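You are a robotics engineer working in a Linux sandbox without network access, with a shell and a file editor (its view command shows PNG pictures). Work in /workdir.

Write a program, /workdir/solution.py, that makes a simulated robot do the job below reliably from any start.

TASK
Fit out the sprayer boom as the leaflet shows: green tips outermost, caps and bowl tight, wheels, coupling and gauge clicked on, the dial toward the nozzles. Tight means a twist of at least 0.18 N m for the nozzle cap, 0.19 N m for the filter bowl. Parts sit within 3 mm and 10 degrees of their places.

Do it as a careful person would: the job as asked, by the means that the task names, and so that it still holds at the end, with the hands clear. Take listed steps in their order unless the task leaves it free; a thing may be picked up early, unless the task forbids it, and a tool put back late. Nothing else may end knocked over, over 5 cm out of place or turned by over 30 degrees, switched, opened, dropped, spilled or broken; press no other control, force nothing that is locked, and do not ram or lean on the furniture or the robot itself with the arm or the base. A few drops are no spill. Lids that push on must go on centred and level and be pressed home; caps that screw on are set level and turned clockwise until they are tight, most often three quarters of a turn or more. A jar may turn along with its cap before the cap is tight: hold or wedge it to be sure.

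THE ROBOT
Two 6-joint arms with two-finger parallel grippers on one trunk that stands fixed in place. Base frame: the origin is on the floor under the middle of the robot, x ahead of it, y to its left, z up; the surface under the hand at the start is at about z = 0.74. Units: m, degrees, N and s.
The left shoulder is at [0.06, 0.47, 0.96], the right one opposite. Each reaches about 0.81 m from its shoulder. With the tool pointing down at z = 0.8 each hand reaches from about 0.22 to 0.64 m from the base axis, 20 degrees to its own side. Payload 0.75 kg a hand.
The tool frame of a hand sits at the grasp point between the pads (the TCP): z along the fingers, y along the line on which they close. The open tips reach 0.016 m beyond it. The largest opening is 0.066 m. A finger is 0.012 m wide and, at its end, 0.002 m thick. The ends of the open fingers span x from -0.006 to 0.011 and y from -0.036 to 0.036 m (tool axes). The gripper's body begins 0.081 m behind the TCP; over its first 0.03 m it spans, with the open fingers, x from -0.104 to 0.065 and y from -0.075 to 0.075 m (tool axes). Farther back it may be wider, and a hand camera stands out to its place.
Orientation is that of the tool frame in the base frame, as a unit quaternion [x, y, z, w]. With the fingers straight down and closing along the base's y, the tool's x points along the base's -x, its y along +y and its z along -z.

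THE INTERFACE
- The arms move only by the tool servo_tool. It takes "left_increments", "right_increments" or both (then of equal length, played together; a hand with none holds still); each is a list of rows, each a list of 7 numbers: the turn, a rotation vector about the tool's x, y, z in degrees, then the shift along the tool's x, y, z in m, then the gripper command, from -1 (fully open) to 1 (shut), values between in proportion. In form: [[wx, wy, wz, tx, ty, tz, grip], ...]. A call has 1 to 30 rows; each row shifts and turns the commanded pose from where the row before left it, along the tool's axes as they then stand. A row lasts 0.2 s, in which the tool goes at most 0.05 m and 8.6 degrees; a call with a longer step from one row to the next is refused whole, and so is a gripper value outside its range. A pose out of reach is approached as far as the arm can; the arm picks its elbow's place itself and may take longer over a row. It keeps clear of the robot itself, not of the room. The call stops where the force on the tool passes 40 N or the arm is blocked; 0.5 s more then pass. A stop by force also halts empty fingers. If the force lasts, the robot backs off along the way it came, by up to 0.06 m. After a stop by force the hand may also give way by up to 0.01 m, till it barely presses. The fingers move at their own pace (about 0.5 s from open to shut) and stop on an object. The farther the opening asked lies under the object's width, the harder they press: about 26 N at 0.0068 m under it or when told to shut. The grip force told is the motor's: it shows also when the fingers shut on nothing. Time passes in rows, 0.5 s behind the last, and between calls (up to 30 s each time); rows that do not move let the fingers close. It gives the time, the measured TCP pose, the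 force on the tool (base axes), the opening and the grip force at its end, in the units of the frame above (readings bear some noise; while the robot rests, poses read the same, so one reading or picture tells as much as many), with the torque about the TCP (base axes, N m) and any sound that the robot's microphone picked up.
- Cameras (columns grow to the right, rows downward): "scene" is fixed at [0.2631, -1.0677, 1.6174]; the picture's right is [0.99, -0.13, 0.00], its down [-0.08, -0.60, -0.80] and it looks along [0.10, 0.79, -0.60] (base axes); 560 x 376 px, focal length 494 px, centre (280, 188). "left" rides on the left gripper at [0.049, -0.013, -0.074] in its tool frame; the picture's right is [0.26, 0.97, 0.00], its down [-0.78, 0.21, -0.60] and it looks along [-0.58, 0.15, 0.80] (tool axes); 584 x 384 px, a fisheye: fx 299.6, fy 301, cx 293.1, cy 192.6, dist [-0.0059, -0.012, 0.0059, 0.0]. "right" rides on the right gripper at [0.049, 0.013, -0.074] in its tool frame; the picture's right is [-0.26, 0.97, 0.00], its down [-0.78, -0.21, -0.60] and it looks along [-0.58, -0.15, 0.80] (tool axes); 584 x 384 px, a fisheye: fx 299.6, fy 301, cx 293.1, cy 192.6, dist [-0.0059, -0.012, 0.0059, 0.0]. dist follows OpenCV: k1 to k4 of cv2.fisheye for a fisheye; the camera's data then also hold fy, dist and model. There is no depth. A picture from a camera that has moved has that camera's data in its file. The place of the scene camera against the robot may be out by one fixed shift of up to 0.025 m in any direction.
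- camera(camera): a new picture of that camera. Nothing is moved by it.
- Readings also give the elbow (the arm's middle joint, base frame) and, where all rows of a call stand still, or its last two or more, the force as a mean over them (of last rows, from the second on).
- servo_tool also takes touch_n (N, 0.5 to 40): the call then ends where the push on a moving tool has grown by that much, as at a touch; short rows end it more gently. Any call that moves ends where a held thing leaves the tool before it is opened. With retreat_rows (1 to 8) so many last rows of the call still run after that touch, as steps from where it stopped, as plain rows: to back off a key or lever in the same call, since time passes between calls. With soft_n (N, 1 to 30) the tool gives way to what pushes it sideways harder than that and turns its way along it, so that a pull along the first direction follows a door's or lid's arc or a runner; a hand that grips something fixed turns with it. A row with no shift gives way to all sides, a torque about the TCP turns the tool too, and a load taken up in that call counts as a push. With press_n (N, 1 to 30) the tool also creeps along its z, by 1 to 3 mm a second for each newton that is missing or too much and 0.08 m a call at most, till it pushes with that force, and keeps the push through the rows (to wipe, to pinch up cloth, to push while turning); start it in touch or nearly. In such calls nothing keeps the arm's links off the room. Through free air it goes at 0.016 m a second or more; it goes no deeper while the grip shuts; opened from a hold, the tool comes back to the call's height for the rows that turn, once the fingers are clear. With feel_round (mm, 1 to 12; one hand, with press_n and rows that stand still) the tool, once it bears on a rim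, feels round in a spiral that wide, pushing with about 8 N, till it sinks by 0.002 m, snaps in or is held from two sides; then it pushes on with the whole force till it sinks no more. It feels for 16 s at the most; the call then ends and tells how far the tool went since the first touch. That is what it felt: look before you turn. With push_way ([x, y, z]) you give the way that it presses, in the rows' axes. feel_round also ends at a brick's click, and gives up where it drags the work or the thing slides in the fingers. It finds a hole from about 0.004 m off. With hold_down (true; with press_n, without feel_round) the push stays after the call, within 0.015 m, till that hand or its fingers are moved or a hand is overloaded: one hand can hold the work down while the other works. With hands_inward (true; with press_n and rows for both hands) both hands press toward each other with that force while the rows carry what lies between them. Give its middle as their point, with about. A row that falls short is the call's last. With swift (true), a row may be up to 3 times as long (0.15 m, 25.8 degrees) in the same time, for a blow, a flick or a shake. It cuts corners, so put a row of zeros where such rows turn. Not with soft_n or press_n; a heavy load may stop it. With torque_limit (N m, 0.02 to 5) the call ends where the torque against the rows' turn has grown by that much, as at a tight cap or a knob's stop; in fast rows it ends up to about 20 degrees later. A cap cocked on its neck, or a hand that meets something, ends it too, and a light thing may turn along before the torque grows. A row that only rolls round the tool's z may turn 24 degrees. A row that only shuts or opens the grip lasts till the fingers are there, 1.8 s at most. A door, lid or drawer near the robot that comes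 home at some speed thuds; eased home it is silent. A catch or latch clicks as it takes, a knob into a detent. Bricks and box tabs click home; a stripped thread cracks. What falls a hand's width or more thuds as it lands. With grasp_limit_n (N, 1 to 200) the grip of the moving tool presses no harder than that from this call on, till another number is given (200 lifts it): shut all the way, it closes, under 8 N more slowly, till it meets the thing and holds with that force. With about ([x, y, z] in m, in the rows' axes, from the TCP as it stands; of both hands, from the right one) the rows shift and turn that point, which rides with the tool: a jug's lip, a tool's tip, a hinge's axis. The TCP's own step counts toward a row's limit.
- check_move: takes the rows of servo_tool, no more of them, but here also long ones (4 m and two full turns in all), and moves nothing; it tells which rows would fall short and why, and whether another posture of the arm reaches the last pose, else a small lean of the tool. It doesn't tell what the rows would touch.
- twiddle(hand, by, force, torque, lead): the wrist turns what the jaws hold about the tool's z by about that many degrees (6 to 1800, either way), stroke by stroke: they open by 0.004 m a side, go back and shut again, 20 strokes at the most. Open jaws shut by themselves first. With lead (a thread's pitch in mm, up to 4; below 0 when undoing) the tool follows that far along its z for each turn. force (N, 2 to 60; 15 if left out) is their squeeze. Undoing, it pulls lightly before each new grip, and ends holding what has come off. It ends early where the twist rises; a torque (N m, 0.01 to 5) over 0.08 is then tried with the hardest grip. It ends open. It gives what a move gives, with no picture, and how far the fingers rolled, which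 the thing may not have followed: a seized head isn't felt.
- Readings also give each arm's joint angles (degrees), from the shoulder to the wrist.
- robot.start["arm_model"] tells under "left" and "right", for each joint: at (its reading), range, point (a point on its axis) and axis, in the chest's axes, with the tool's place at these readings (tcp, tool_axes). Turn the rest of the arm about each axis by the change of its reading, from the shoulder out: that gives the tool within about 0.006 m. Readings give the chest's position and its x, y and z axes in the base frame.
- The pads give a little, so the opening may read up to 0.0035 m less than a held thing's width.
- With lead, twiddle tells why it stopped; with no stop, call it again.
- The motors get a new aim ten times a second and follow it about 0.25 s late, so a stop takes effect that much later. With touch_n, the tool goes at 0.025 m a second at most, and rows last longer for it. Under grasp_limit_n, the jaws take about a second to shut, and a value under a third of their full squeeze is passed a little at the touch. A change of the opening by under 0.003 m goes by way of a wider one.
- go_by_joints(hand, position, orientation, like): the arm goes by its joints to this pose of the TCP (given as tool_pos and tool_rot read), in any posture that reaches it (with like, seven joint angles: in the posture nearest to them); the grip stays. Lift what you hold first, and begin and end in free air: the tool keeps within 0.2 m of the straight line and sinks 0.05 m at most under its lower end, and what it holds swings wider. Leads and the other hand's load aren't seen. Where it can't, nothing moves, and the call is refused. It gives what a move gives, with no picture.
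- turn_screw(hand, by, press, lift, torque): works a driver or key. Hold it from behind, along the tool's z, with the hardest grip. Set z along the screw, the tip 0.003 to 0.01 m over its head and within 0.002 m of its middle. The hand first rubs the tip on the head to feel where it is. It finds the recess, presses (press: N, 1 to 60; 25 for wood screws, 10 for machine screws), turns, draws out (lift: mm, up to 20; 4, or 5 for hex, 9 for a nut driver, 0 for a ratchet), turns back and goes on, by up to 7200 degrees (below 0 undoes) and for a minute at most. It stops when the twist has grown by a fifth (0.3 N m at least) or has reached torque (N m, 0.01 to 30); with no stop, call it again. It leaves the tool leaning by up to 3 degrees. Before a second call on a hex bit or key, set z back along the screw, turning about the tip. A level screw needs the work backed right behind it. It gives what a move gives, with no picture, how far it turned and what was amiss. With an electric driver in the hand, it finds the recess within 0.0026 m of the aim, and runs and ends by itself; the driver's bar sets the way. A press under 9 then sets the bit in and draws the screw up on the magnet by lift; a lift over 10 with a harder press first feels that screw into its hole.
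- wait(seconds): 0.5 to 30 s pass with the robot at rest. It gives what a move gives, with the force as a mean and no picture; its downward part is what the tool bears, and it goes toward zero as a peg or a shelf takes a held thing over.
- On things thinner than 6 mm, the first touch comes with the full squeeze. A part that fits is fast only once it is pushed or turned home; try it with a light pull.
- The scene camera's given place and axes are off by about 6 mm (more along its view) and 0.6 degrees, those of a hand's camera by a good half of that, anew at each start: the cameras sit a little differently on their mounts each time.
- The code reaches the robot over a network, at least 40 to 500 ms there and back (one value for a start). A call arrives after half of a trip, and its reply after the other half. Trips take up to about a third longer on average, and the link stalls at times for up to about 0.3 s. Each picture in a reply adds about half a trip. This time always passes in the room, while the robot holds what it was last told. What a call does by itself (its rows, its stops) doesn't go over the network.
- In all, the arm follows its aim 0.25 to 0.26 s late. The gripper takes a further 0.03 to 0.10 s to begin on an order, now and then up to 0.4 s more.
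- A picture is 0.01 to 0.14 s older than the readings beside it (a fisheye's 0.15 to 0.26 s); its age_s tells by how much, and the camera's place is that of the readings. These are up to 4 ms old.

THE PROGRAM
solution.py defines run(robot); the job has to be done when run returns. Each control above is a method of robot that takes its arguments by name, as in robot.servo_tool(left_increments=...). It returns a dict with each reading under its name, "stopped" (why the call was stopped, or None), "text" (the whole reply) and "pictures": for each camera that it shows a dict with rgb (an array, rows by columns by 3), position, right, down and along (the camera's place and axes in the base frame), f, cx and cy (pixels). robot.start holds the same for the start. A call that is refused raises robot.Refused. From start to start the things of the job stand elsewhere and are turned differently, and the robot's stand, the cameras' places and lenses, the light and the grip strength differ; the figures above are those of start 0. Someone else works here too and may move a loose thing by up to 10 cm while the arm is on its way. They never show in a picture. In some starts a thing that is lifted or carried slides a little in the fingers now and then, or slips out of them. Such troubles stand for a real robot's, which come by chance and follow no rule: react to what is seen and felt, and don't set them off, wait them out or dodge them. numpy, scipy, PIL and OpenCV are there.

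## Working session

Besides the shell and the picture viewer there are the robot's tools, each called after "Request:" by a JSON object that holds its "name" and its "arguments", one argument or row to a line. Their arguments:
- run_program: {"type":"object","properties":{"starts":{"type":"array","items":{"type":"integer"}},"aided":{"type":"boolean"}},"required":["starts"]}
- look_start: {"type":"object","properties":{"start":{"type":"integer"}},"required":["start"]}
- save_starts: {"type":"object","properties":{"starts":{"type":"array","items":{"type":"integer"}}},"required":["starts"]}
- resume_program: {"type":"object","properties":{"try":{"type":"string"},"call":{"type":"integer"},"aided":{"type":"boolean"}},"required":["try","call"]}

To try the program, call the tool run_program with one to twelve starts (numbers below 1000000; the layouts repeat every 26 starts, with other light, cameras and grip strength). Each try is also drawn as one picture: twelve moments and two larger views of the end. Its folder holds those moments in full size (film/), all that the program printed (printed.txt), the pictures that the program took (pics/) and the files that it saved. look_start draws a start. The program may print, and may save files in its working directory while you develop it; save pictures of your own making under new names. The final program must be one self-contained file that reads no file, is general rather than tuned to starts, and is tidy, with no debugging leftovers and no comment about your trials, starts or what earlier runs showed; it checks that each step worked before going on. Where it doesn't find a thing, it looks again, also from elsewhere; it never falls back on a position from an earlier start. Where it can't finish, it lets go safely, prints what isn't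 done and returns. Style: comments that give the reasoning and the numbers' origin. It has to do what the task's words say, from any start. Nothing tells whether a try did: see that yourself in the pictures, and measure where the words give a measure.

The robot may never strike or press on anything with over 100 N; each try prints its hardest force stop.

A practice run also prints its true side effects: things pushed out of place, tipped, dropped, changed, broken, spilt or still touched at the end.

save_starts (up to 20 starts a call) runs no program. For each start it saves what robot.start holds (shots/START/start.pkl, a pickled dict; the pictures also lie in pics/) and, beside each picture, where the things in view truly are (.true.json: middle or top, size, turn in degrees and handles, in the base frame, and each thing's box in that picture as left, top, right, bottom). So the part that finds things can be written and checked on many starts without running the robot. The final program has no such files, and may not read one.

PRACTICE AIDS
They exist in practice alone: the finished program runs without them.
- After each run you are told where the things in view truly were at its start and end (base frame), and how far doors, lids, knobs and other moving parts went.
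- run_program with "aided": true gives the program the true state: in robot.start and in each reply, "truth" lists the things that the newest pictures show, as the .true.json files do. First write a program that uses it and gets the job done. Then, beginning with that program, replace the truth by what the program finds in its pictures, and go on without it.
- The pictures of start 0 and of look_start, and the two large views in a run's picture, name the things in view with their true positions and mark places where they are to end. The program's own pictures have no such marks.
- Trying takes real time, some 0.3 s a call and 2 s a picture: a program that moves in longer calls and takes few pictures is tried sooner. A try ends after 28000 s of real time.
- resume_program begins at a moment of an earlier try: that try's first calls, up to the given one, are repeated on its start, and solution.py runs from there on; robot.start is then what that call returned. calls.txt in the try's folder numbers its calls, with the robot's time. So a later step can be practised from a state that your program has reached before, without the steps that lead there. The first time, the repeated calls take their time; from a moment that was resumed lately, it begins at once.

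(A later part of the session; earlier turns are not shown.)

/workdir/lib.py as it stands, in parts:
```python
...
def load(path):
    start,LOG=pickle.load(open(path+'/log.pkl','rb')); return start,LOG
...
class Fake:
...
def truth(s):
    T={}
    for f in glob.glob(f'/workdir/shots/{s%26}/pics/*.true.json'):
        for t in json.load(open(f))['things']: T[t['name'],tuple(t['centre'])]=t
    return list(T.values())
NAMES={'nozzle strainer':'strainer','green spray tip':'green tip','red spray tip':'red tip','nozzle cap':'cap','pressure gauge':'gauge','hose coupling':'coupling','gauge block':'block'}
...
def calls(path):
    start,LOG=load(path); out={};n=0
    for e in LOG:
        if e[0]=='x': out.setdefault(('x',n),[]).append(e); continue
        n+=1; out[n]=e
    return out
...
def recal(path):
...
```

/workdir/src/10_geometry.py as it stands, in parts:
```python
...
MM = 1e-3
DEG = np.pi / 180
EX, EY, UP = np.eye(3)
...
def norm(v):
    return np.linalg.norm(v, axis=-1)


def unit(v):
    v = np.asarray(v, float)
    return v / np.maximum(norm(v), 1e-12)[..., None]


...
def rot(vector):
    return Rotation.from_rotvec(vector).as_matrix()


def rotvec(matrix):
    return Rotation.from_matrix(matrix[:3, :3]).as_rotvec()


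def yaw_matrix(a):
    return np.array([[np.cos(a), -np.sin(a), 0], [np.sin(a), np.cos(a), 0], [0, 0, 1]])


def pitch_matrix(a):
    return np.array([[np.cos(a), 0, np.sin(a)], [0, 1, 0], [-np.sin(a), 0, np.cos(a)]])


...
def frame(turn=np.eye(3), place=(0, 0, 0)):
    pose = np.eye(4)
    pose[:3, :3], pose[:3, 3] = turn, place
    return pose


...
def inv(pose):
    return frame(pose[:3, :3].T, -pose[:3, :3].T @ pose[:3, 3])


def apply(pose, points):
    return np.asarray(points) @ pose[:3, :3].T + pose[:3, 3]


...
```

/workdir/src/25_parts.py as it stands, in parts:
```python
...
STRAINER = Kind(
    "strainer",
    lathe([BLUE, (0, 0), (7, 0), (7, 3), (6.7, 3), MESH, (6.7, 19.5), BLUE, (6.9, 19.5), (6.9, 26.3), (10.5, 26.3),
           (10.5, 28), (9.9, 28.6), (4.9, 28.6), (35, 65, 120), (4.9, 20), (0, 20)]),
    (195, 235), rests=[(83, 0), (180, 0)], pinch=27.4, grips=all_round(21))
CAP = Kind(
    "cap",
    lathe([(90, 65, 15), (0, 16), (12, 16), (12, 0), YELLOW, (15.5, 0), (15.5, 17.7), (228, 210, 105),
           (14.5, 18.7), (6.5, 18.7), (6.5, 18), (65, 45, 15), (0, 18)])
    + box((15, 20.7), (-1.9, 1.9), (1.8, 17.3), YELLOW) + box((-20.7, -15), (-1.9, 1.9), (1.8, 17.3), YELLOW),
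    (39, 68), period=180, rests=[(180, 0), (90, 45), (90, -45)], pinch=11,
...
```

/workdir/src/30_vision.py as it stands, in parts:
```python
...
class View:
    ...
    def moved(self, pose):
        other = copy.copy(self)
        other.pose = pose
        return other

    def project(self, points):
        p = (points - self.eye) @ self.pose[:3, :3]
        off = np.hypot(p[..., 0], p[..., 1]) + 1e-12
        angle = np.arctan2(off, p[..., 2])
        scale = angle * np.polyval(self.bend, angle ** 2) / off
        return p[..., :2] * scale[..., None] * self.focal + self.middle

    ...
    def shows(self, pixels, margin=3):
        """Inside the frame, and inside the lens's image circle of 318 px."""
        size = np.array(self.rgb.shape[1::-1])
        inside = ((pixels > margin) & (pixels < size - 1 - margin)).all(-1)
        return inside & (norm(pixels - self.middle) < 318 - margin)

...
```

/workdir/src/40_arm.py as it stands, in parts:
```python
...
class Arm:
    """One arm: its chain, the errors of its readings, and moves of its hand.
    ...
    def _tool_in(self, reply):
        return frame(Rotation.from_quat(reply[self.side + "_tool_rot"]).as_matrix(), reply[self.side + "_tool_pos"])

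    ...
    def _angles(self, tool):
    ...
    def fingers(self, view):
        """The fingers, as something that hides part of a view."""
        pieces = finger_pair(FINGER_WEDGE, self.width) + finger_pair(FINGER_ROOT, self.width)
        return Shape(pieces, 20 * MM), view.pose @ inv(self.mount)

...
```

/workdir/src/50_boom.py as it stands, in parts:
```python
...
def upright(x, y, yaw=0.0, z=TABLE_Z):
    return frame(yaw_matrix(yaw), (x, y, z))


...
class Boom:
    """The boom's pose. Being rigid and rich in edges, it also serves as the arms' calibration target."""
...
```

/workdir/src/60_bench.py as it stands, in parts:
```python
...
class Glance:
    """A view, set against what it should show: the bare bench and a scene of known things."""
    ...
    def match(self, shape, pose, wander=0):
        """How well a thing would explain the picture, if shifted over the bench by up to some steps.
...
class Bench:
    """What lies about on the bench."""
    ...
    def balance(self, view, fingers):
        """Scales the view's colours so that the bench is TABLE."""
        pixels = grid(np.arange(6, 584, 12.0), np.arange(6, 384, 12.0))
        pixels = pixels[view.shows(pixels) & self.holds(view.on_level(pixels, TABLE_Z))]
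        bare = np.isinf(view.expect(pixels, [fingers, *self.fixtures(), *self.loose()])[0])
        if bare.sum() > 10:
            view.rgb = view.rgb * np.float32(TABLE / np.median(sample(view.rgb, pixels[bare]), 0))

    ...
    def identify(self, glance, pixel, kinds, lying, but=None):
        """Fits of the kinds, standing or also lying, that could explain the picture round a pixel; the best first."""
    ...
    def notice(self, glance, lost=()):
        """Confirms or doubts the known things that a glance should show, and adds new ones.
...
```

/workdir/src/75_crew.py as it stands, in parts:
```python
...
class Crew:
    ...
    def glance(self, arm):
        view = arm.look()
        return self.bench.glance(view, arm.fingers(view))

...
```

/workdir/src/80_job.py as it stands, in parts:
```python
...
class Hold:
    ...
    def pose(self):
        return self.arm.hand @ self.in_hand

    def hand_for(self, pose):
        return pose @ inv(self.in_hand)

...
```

View /workdir/v/a.png

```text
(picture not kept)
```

```bash
cd /workdir && export OMP_NUM_THREADS=1 && cat > b16.py <<'EOF'
from lib import *
for path,last,P,kind in(('runs/008_start8',62,[.338,.032,.749],CAP),('runs/008_start25',57,[.448,.315,.754],STRAINER)):
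    arms,B,V=recal(path); be=Bench(B); P=np.array(P); w=be.weigh
    print([(a.error[:9]/DEG,a.error[9:]/MM) for a in arms])
    def weigh(k,pose,g,but=None):
        f=w(k,pose,g,but)
        if norm(pose[:2,3]-P[:2])<.02: print('   ',n,k.name,round(f.share,2),round(f.likeness,2),round(f.in_sight,2),f.pose[:3,3]/MM,round(np.arccos(f.pose[2,2])/DEG),round(f.merit*1e6))
        return f
    be.weigh=weigh
    for n,(a,v) in V.items():
        if n>last: break
        g=be.glance(v,a.fingers(v)); be.notice(g)
        if n==57: th=min(be.things,key=lambda t:norm(t.centre-P)); be.identify(g,v.project(th.centre),[kind],True,th)
    print([(t.kind.name,t.credit,t.pose[:3,3]/MM) for t in be.things if norm(t.centre-P)<.1])
EOF
python3 b16.py; head -3 runs/008_start25/note.txt
```

```text
[(array([ 0.28,  0.28, -0.85, -0.47,  0.74, -2.76, -0.17,  0.19, -0.64]), array([-0.23, -0.29, -0.34, -1.88])), (array([-0.14,  0.18, -0.67, -0.07,  0.51,  0.42,  0.01, -0.25,  0.1 ]), array([ 0.06,  0.15,  0.26, -1.11]))]
    9 cap 0.73 0.79 1.0 [339.53  32.87 739.33] 0 490
    9 cap 0.72 0.78 1.0 [339.61  32.98 739.45] 0 484
    17 cap 0.46 0.34 0.98 [340.91  33.32 739.69] 0 123
    17 cap 0.43 0.35 0.97 [340.89  33.43 739.76] 0 114
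    26 cap 0.6 0.54 1.0 [339.68  34.47 739.87] 0 240
    26 cap 0.61 0.54 1.0 [339.68  34.46 739.88] 0 244
    34 cap 0.47 0.15 1.0 [340.9  34.2 739.3] 0 57
[('gauge', 4, array([325.66, -52.06, 737.49])), ('strainer', 4, array([301.15,  98.49, 739.82])), ('cap', 1, array([339.68,  34.46, 739.88]))]
[(array([ 2.2 , -0.06, -0.55, -3.15,  3.96,  0.61,  0.14,  0.15,  0.13]), array([-0.17,  1.31,  0.78, -0.65])), (array([ 0.53, -0.28,  0.34,  1.07, -1.94, -3.37, -0.24, -0.  , -0.76]), array([-0.36,  0.14, -0.37, -0.58]))]
    13 filter screen 0.27 0.36 0.48 [445.05 312.47 739.98] 0 42
    37 strainer 0.54 0.71 1.0 [448.67 307.27 739.95] 0 142
    39 strainer 0.62 0.67 1.0 [445.93 309.88 739.9 ] 0 147
    41 strainer 0.62 0.61 1.0 [446.38 308.39 739.89] 0 136
    51 strainer 0.55 0.71 1.0 [451.56 305.42 739.86] 0 136
    55 strainer 0.43 0.29 1.0 [446.14 313.91 739.99] 0 40
    57 strainer 0.37 0.29 1.0 [444.72 316.6  740.25] 0 39
    57 strainer 0.38 0.29 1.0 [444.75 316.6  740.29] 0 39
[('red tip', 4, array([541.77, 304.62, 740.04])), ('rack', 4, array([476.66, 401.35, 741.9 ])), ('strainer', 4, array([445.93, 309.88, 739.9 ]))]
[17] cal left 8 8 [ 0.    0.04 -0.68 -3.2   3.97  0.51  0.1   0.16  0.11] [-0.25  1.08  1.1  -0.17] [ 42.39 -14.22 -93.72]
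[34] cal right 8 8 [ 0.53 -0.28  0.34  1.07 -1.94 -3.38 -0.24  0.   -0.76] [-0.38  0.13 -0.39 -0.62] [ 44.79  11.24 -91.74]
[37]   search left [0.37 0.6 ] 0.37 [2, 1, 3, 2, 2, 3, 1, 1, 2, 1, 1]
```

```bash
cd /workdir && export OMP_NUM_THREADS=1 && cat > b17.py <<'EOF'
# landmark observations: pixel of every true thing in every view
from lib import *
for path in sys.argv[1:]:
    arms,B,V=recal(path); be=Bench(B); C=calls(path); s=int(path.split('start')[1]); obs=[]
    T=[t for t in truth(s) if t['tilt']<5]
    G={n:be.glance(v,a.fingers(v)) for n,(a,v) in V.items() if a.width>.06 and n<75}
    for g in G.values(): be.notice(g)
    pairs=[]
    for t in T:
        c=min((x for x in be.things if x.kind.name==NAMES.get(t['name'],t['name']) and x.kind.grips),key=lambda x:norm(x.centre-t['centre']),default=None)
        if c is not None and norm(c.centre-t['centre'])<.025: pairs.append((c,np.r_[t['centre'][:2],t['foot_top_z'][0]+c.kind.height/2]))
    for n,g in G.items():
        a,v=V[n]
        for c,P in pairs:
            if v.shows(v.project(c.centre),20) and norm(c.centre-v.eye)<.45:
                _,l,ins,pose=g.match(*c.solid,5)
                if l>.3 and ins>.95:
                    f=be.weigh(c.kind,pose,g,c)
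                    if f.share>.45 and f.likeness>.4: obs.append((a.side,n,v.angles,apply(inv(v.pose),apply(f.pose,UP*c.kind.height/2)),P))
    pickle.dump(obs,open(path+'/obs.pkl','wb')); print(path,len(obs))
EOF
(python3 b17.py runs/008_start25 runs/008_start2 runs/008_start8 runs/007_start1 runs/007_start5 & python3 b17.py runs/007_start25 runs/007_start2 runs/007_start12 runs/007_start17 runs/007_start18 runs/007_start4; wait)
cat > b18.py <<'EOF'
from lib import *
def loads(a,q,com):
    upper=yaw_matrix(q[0])@pitch_matrix(q[1]); fore=upper@pitch_matrix(q[2]); r4=fore@yaw_matrix(q[3]); tool=r4@pitch_matrix(q[4])@yaw_matrix(q[5])
    m=np.cross(tool@com,-UP); return np.array([m@fore[:,2],m@r4[:,1],m@tool[:,2]])
if __name__=='__main__':
  for paths in (('008_start25','007_start25'),('008_start2','007_start2'),('008_start8',)):
    obs=sum(([(o[0],(p,o[1]),*o[2:]) for o in pickle.load(open(f'runs/{p}/obs.pkl','rb'))] for p in paths),[])
    arms,B,V=recal('runs/'+paths[0])
    for a in arms[:1]:
        views={}
        for o in obs:
            if o[0]==a.side: views.setdefault(o[1],[]).append(o)
        views=[(k,v[0][2],np.array([o[3] for o in v]),np.array([o[4] for o in v])) for k,v in views.items() if len(v)>=3]
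        def res1(q,c,P,e,m): return ((unit(apply(inv(a.hand_for(q,e)@a.mount@frame(rot(m))),P))-unit(c))*300).ravel()
        f=lambda x:np.concatenate([x]+[res1(q,c,P,x[:13]*Boom.ERRORS,x[13:]*.5*DEG) for k,q,c,P in views])
        x=least_squares(f,np.zeros(16),loss='soft_l1').x; print(paths,a.side,'rms px',f(x)[16:].std(),x[:6]*Boom.ERRORS[:6]/DEG)
        out=[]
        for k,q,c,P in views:
            g=lambda d:np.r_[res1(q+np.r_[0,0,0,d]*DEG,c,P,x[:13]*Boom.ERRORS,x[13:]*.5*DEG),d*.3]
            d=least_squares(g,np.zeros(3)).x; out.append((d,q[3:]/DEG,loads(a,q,np.array([0,0,100.])),loads(a,q,np.array([10.,0,0])),g(d).std(),len(P)))
        if '25' in paths[0]:
          for o in sorted(out,key=lambda o:o[2][0]): print(o[0],o[1].round(),o[2].round(),o[3].round(),o[4].round(2),o[5])
        print(np.std([o[0] for o in out],0))
EOF
python3 b18.py
```

```text
runs/007_start25 43
runs/007_start2 35
runs/007_start12 35
runs/007_start17 26
runs/007_start18 37
runs/007_start4 45
runs/008_start25 75
runs/008_start2 51
runs/008_start8 78
runs/007_start1 48
runs/007_start5 30
('008_start25', '007_start25') left rms px 0.6895805089832336 [ 1.48  0.22 -1.14 -2.71  3.6   0.78]
[-0.04 -0.04 -0.07] [ 16.  56. -39.] [-22.  31.   0.] [ 5. -7. -0.] 0.45 7
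[ 0.07 -0.06 -0.01] [ 13.  61. -38.] [-19.  25.   0.] [ 5. -7. -0.] 0.32 8
[-0.04  0.02  0.11] [  3.  96. -43.] [-6. 13. -0.] [ 7. -7.  0.] 0.21 5
[ 0.08  0.11 -0.14] [  4.  60. -10.] [-6. 34.  0.] [ 1. -9. -0.] 0.37 6
[ 0.03 -0.11  0.09] [ 3. 85. 83.] [-6.  5. -0.] [-10.  -1.  -1.] 0.6 4
[0.08 0.41 0.81] [  3.  72. -74.] [-5.  6. -0.] [ 9. -3.  0.] 0.32 5
[ 0.03  0.1  -0.08] [  4.  53. -10.] [-5. 33.  0.] [ 1. -9. -0.] 0.42 5
[-0.05  0.02  0.1 ] [ 4. 55. -1.] [-5. 22.  0.] [ -0. -10.  -1.] 0.28 5
[0.17 0.46 0.86] [  0.  77. -74.] [-0. -2. -0.] [ 9. -3. -0.] 0.33 5
[ 0.3   0.27 -0.04] [ -0.  86. -60.] [ 0. -1.  0.] [ 9. -5. -0.] 0.24 4
[ 0.01 -0.01  0.04] [-0. 76. 33.] [ 0. -1. -0.] [-5. -8.  0.] 0.28 4
[ 0.   -0.1  -0.08] [ -0.  96. -42.] [ 0.  8. -0.] [ 7. -7.  1.] 0.06 4
[ 0.02 -0.1   0.07] [-0. 89. 84.] [ 1. -2. -0.] [-10.  -1.   0.] 0.54 4
[-0.18  0.04  0.15] [ -1.  90. -16.] [ 1. -1.  0.] [  3. -10.   0.] 0.3 4
[ 0.03  0.05 -0.11] [-1. 76. 33.] [ 1. -1.  0.] [-5. -8.  0.] 0.28 4
[-0.17 -0.02 -0.13] [-9. 62. 72.] [13. 12. -0.] [-9. -3. -1.] 0.62 4
[0.11 0.17 0.29]
('008_start2', '007_start2') left rms px 0.8617263262476466 [-0.09  0.82 -1.17  1.65  1.78 -2.5 ]
[0.18 0.09 0.12]
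('008_start8',) left rms px 0.43018462918226275 [-0.02  0.16 -0.59 -0.14  0.76 -3.15]
[0.06 0.07 0.06]
```

```bash
cd /workdir && export OMP_NUM_THREADS=1 && cat > b19.py <<'EOF'
from b18 import *
path='runs/008_start25'; arms,B,V=recal(path); a=arms[0]; be=Bench(B); C=calls(path)
obs=[o for p in('008_start25','007_start25') for o in pickle.load(open(f'runs/{p}/obs.pkl','rb')) if o[0]=='left']
def res1(q,c,P,e,m): return ((unit(apply(inv(a.hand_for(q,e)@a.mount@frame(rot(m))),P))-unit(c))*300).ravel()
x=least_squares(lambda x:np.concatenate([x]+[res1(*o[2:],x[:13]*Boom.ERRORS,x[13:]*.5*DEG) for o in obs]),np.zeros(16),loss='soft_l1').x
K={k.name:k for k in Bench.KINDS}
for n,(b,v) in V.items():
    if b is not a: continue
    v=v.moved(a.hand_for(v.angles,x[:13]*Boom.ERRORS)@a.mount@frame(rot(x[13:]*.5*DEG))); g=Glance(v,[a.fingers(v)]) if be.balance(v,a.fingers(v)) is None else 0
    out=[]
    for t in C[n][2]['truth']:
        k=K.get(NAMES.get(t['name'],t['name'])); P=np.array(t['centre'])
        if k and k.grips and v.shows(v.project(P),10) and norm(P-v.eye)<.4 and t['tilt']<5:
            p0=upright(*P[:2],t['yaw']*DEG,t['foot_top_z'][0]); _,l,ins,pose=g.match(k.shape,p0,7); f=be.weigh(k,pose,g)
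            if ins>.9 and f.share>.35 and f.likeness>.25: out.append(((f.pose-p0)[:2,3]/MM).round(1))
    print(n,(v.angles/DEG).round(),loads(a,v.angles,np.array([0,0,100.])).round(),len(out),*out[:4])
EOF
python3 b19.py | tr -s ' '
```

```text
3 [-60. 25. 70. -0. 86. -60.] [ 0. -1. 0.] 3 [-1.7 -3.7] [-1.7 -3.1] [-2.2 -3.2]
5 [-59. 40. 61. 4. 60. -10.] [-6. 34. 0.] 6 [-0.4 -1.7] [-0.4 -1.2] [-0.7 -2. ] [ 0.5 -1.1]
7 [-37. 31. 73. -1. 76. 33.] [ 1. -1. 0.] 5 [ 1. -0.4] [ 0. -1.1] [ 0.2 -0.8] [-0.1 -1.5]
9 [-36. 53. 39. 3. 85. 83.] [-6. 5. -0.] 4 [-1.4 -0.1] [-0.1 0.1] [-1.3 -0.8] [2.1 0.7]
11 [-43. 51. 25. 3. 96. -43.] [-6. 13. -0.] 3 [0.1 0.7] [-0.4 0.6] [-0.1 0.6]
13 [-54. 42. 63. 16. 56. -39.] [-22. 31. 0.] 6 [2.7 1.4] [0.3 0.8] [-0.1 0.7] [-0.4 0.1]
15 [-54. 33. 71. 3. 72. -74.] [-5. 6. -0.] 4 [-0.5 1. ] [-3.2 -0.9] [0.2 0.6] [-2.2 -0.7]
17 [-46. 35. 77. 4. 55. -1.] [-5. 22. 0.] 7 [0.7 0.8] [0.5 0.2] [0. 0.3] [-0. -0.4]
37 [ 20. 9. 99. 3. 69. 112.] [-5. 5. -0.] 1 [-1.3 3.7]
39 [ 16. 26. 76. 3. 74. 152.] [-4. 5. 0.] 1 [-3.4 3.7]
41 [ 15. 26. 77. 3. 74. 107.] [-6. 7. 0.] 0
51 [ 30. -7. 115. 3. 69. 121.] [-5. 6. -0.] 1 [0.1 3.5]
53 [ -0. -14. 122. 4. 69. 1.] [-6. 6. 0.] 0
55 [ -21. -5. 116. 3. 46. -154.] [-3. 39. -0.] 1 [-1.2 -0.5]
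57 [ -30. 39. 92. 19. 48. -106.] [-18. -2. -0.] 2 [-3.7 4.4] [-6.3 4. ]
60 [-31. 63. 48. -9. 62. 72.] [13. 12. -0.] 4 [1.3 0.4] [-0.7 -0.8] [-0.1 0.2] [0.7 2.3]
75 [-31. 63. 47. -9. 62. 71.] [13. 14. -0.] 3 [1.5 0.5] [-0.2 -0.8] [1. 1.2]
77 [-47. 34. 86. -4. 47. 42.] [ 4. 23. -0.] 3 [ 2.4 -0.9] [-0.1 -2.6] [ 0.7 -2.2]
79 [-47. 35. 87. -5. 44. 42.] [ 5. 23. -0.] 3 [ 2.8 -1. ] [-0.2 -1.5] [ 0.8 -2.2]
90 [-47. 38. 88. -5. 41. 44.] [ 5. 23. -0.] 1 [ 0.2 -1.4]
95 [-47. 35. 87. -5. 44. 42.] [ 5. 24. 0.] 4 [ 3.5 -1.2] [ 0.8 -2.7] [ 1. -2.7] [ 1.4 -3.1]
97 [-19. 54. 65. -4. 60. 107.] [6. 2. 0.] 3 [-0.7 0.4] [-1.5 -1.4] [-1.5 -0.4]
115 [-41. 79. 26. 98. 124. 117.] [-79. -14. -0.] 0
119 [ -78. 42. 91. 29. 48. -110.] [-26. -7. 0.] 0
121 [ -78. 42. 91. 29. 48. -110.] [-26. -7. 0.] 0
130 [ -78. 42. 91. 29. 48. -110.] [-26. -8. -0.] 0
```

```bash
cd /workdir && export OMP_NUM_THREADS=1 && cat > b20.py <<'EOF'
from lib import *
for s in (8,2):
    start,LOG=load(f'runs/010_start{s}'); a=Arm(Fake(start),'left'); T=a._tool_in(start); D=[];E=[];X=[]
    for e in LOG:
        if e[0]!='servo_tool' or 'left_increments' not in e[1]: continue
        Q=[]
        for row in e[1]['left_increments']: T=T@frame(rot(np.multiply(row[:3],DEG)),row[3:6]); Q.append(a._angles(T))
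        q=a._angles(a._tool_in(e[2]))
        if len(Q)==20: D.append((q-Q[-1])/DEG); M=a._tool_in(e[2]); X.append(np.r_[(M-T)[:3,3]/MM,rotvec(M@inv(T))/DEG])
        elif 8<=len(Q)<=11: E.append((np.sign(Q[-3]-Q[-1])*(abs(q-last)>.1*DEG)*(np.sign(q-last)==np.sign(Q[-3]-Q[-1])),(q-Q[-3])/DEG))
        last=q
    D=np.array(D); print('mean',D.mean(0),'sd',D.std(0),'cart',np.std(X,0)); print(np.corrcoef(D.T)); print('lag1',[round(np.corrcoef(D[1:,j],D[:-1,j])[0,1],2) for j in range(6)])
    S,O=map(np.array,zip(*E))
    for j in range(6): print(j+1,[(int((S[:,j]==k).sum()),round(float(O[S[:,j]==k,j].mean()),2),round(float(O[S[:,j]==k,j].std()),2)) for k in(-1,1)])
EOF
python3 b20.py
```

```text
mean [ 0.18  0.23  0.37 -0.44 -0.12  0.52] sd [0.05 0.08 0.18 0.15 0.15 0.09] cart [0.79 0.73 0.75 0.17 0.19 0.11]
[[ 1.    0.44 -0.23 -0.39  0.07  0.27]
 [ 0.44  1.   -0.56 -0.48  0.29  0.06]
 [-0.23 -0.56  1.    0.24 -0.18  0.35]
 [-0.39 -0.48  0.24  1.   -0.19 -0.1 ]
 [ 0.07  0.29 -0.18 -0.19  1.   -0.32]
 [ 0.27  0.06  0.35 -0.1  -0.32  1.  ]]
lag1 [np.float64(0.31), np.float64(-0.23), np.float64(-0.3), np.float64(0.09), np.float64(0.11), np.float64(0.0)]
1 [(17, 0.49, 0.08), (15, -0.17, 0.12)]
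2 [(31, 1.08, 0.24), (51, -0.31, 0.14)]
3 [(38, 0.55, 0.28), (57, -0.12, 0.25)]
4 [(47, -0.33, 0.12), (48, -0.56, 0.13)]
5 [(71, 0.06, 0.23), (44, -0.18, 0.24)]
6 [(39, 0.56, 0.18), (34, 0.2, 0.18)]
mean [-0.02  0.59 -0.3   0.44  0.39 -0.32] sd [0.06 0.18 0.3  0.1  0.19 0.19] cart [0.91 0.86 1.33 0.17 0.17 0.16]
[[ 1.    0.43 -0.1  -0.49 -0.05  0.46]
 [ 0.43  1.   -0.64 -0.02  0.21  0.19]
 [-0.1  -0.64  1.    0.04 -0.49  0.25]
 [-0.49 -0.02  0.04  1.    0.06 -0.5 ]
 [-0.05  0.21 -0.49  0.06  1.   -0.14]
 [ 0.46  0.19  0.25 -0.5  -0.14  1.  ]]
lag1 [np.float64(-0.12), np.float64(0.04), np.float64(0.39), np.float64(-0.29), np.float64(0.61), np.float64(-0.58)]
1 [(17, 0.25, 0.11), (16, -0.37, 0.04)]
2 [(33, 1.31, 0.27), (46, -0.04, 0.22)]
3 [(45, -0.1, 0.34), (59, -0.64, 0.26)]
4 [(46, 0.51, 0.15), (48, 0.32, 0.12)]
5 [(70, 0.53, 0.28), (44, 0.26, 0.24)]
6 [(38, -0.1, 0.19), (37, -0.52, 0.18)]
```

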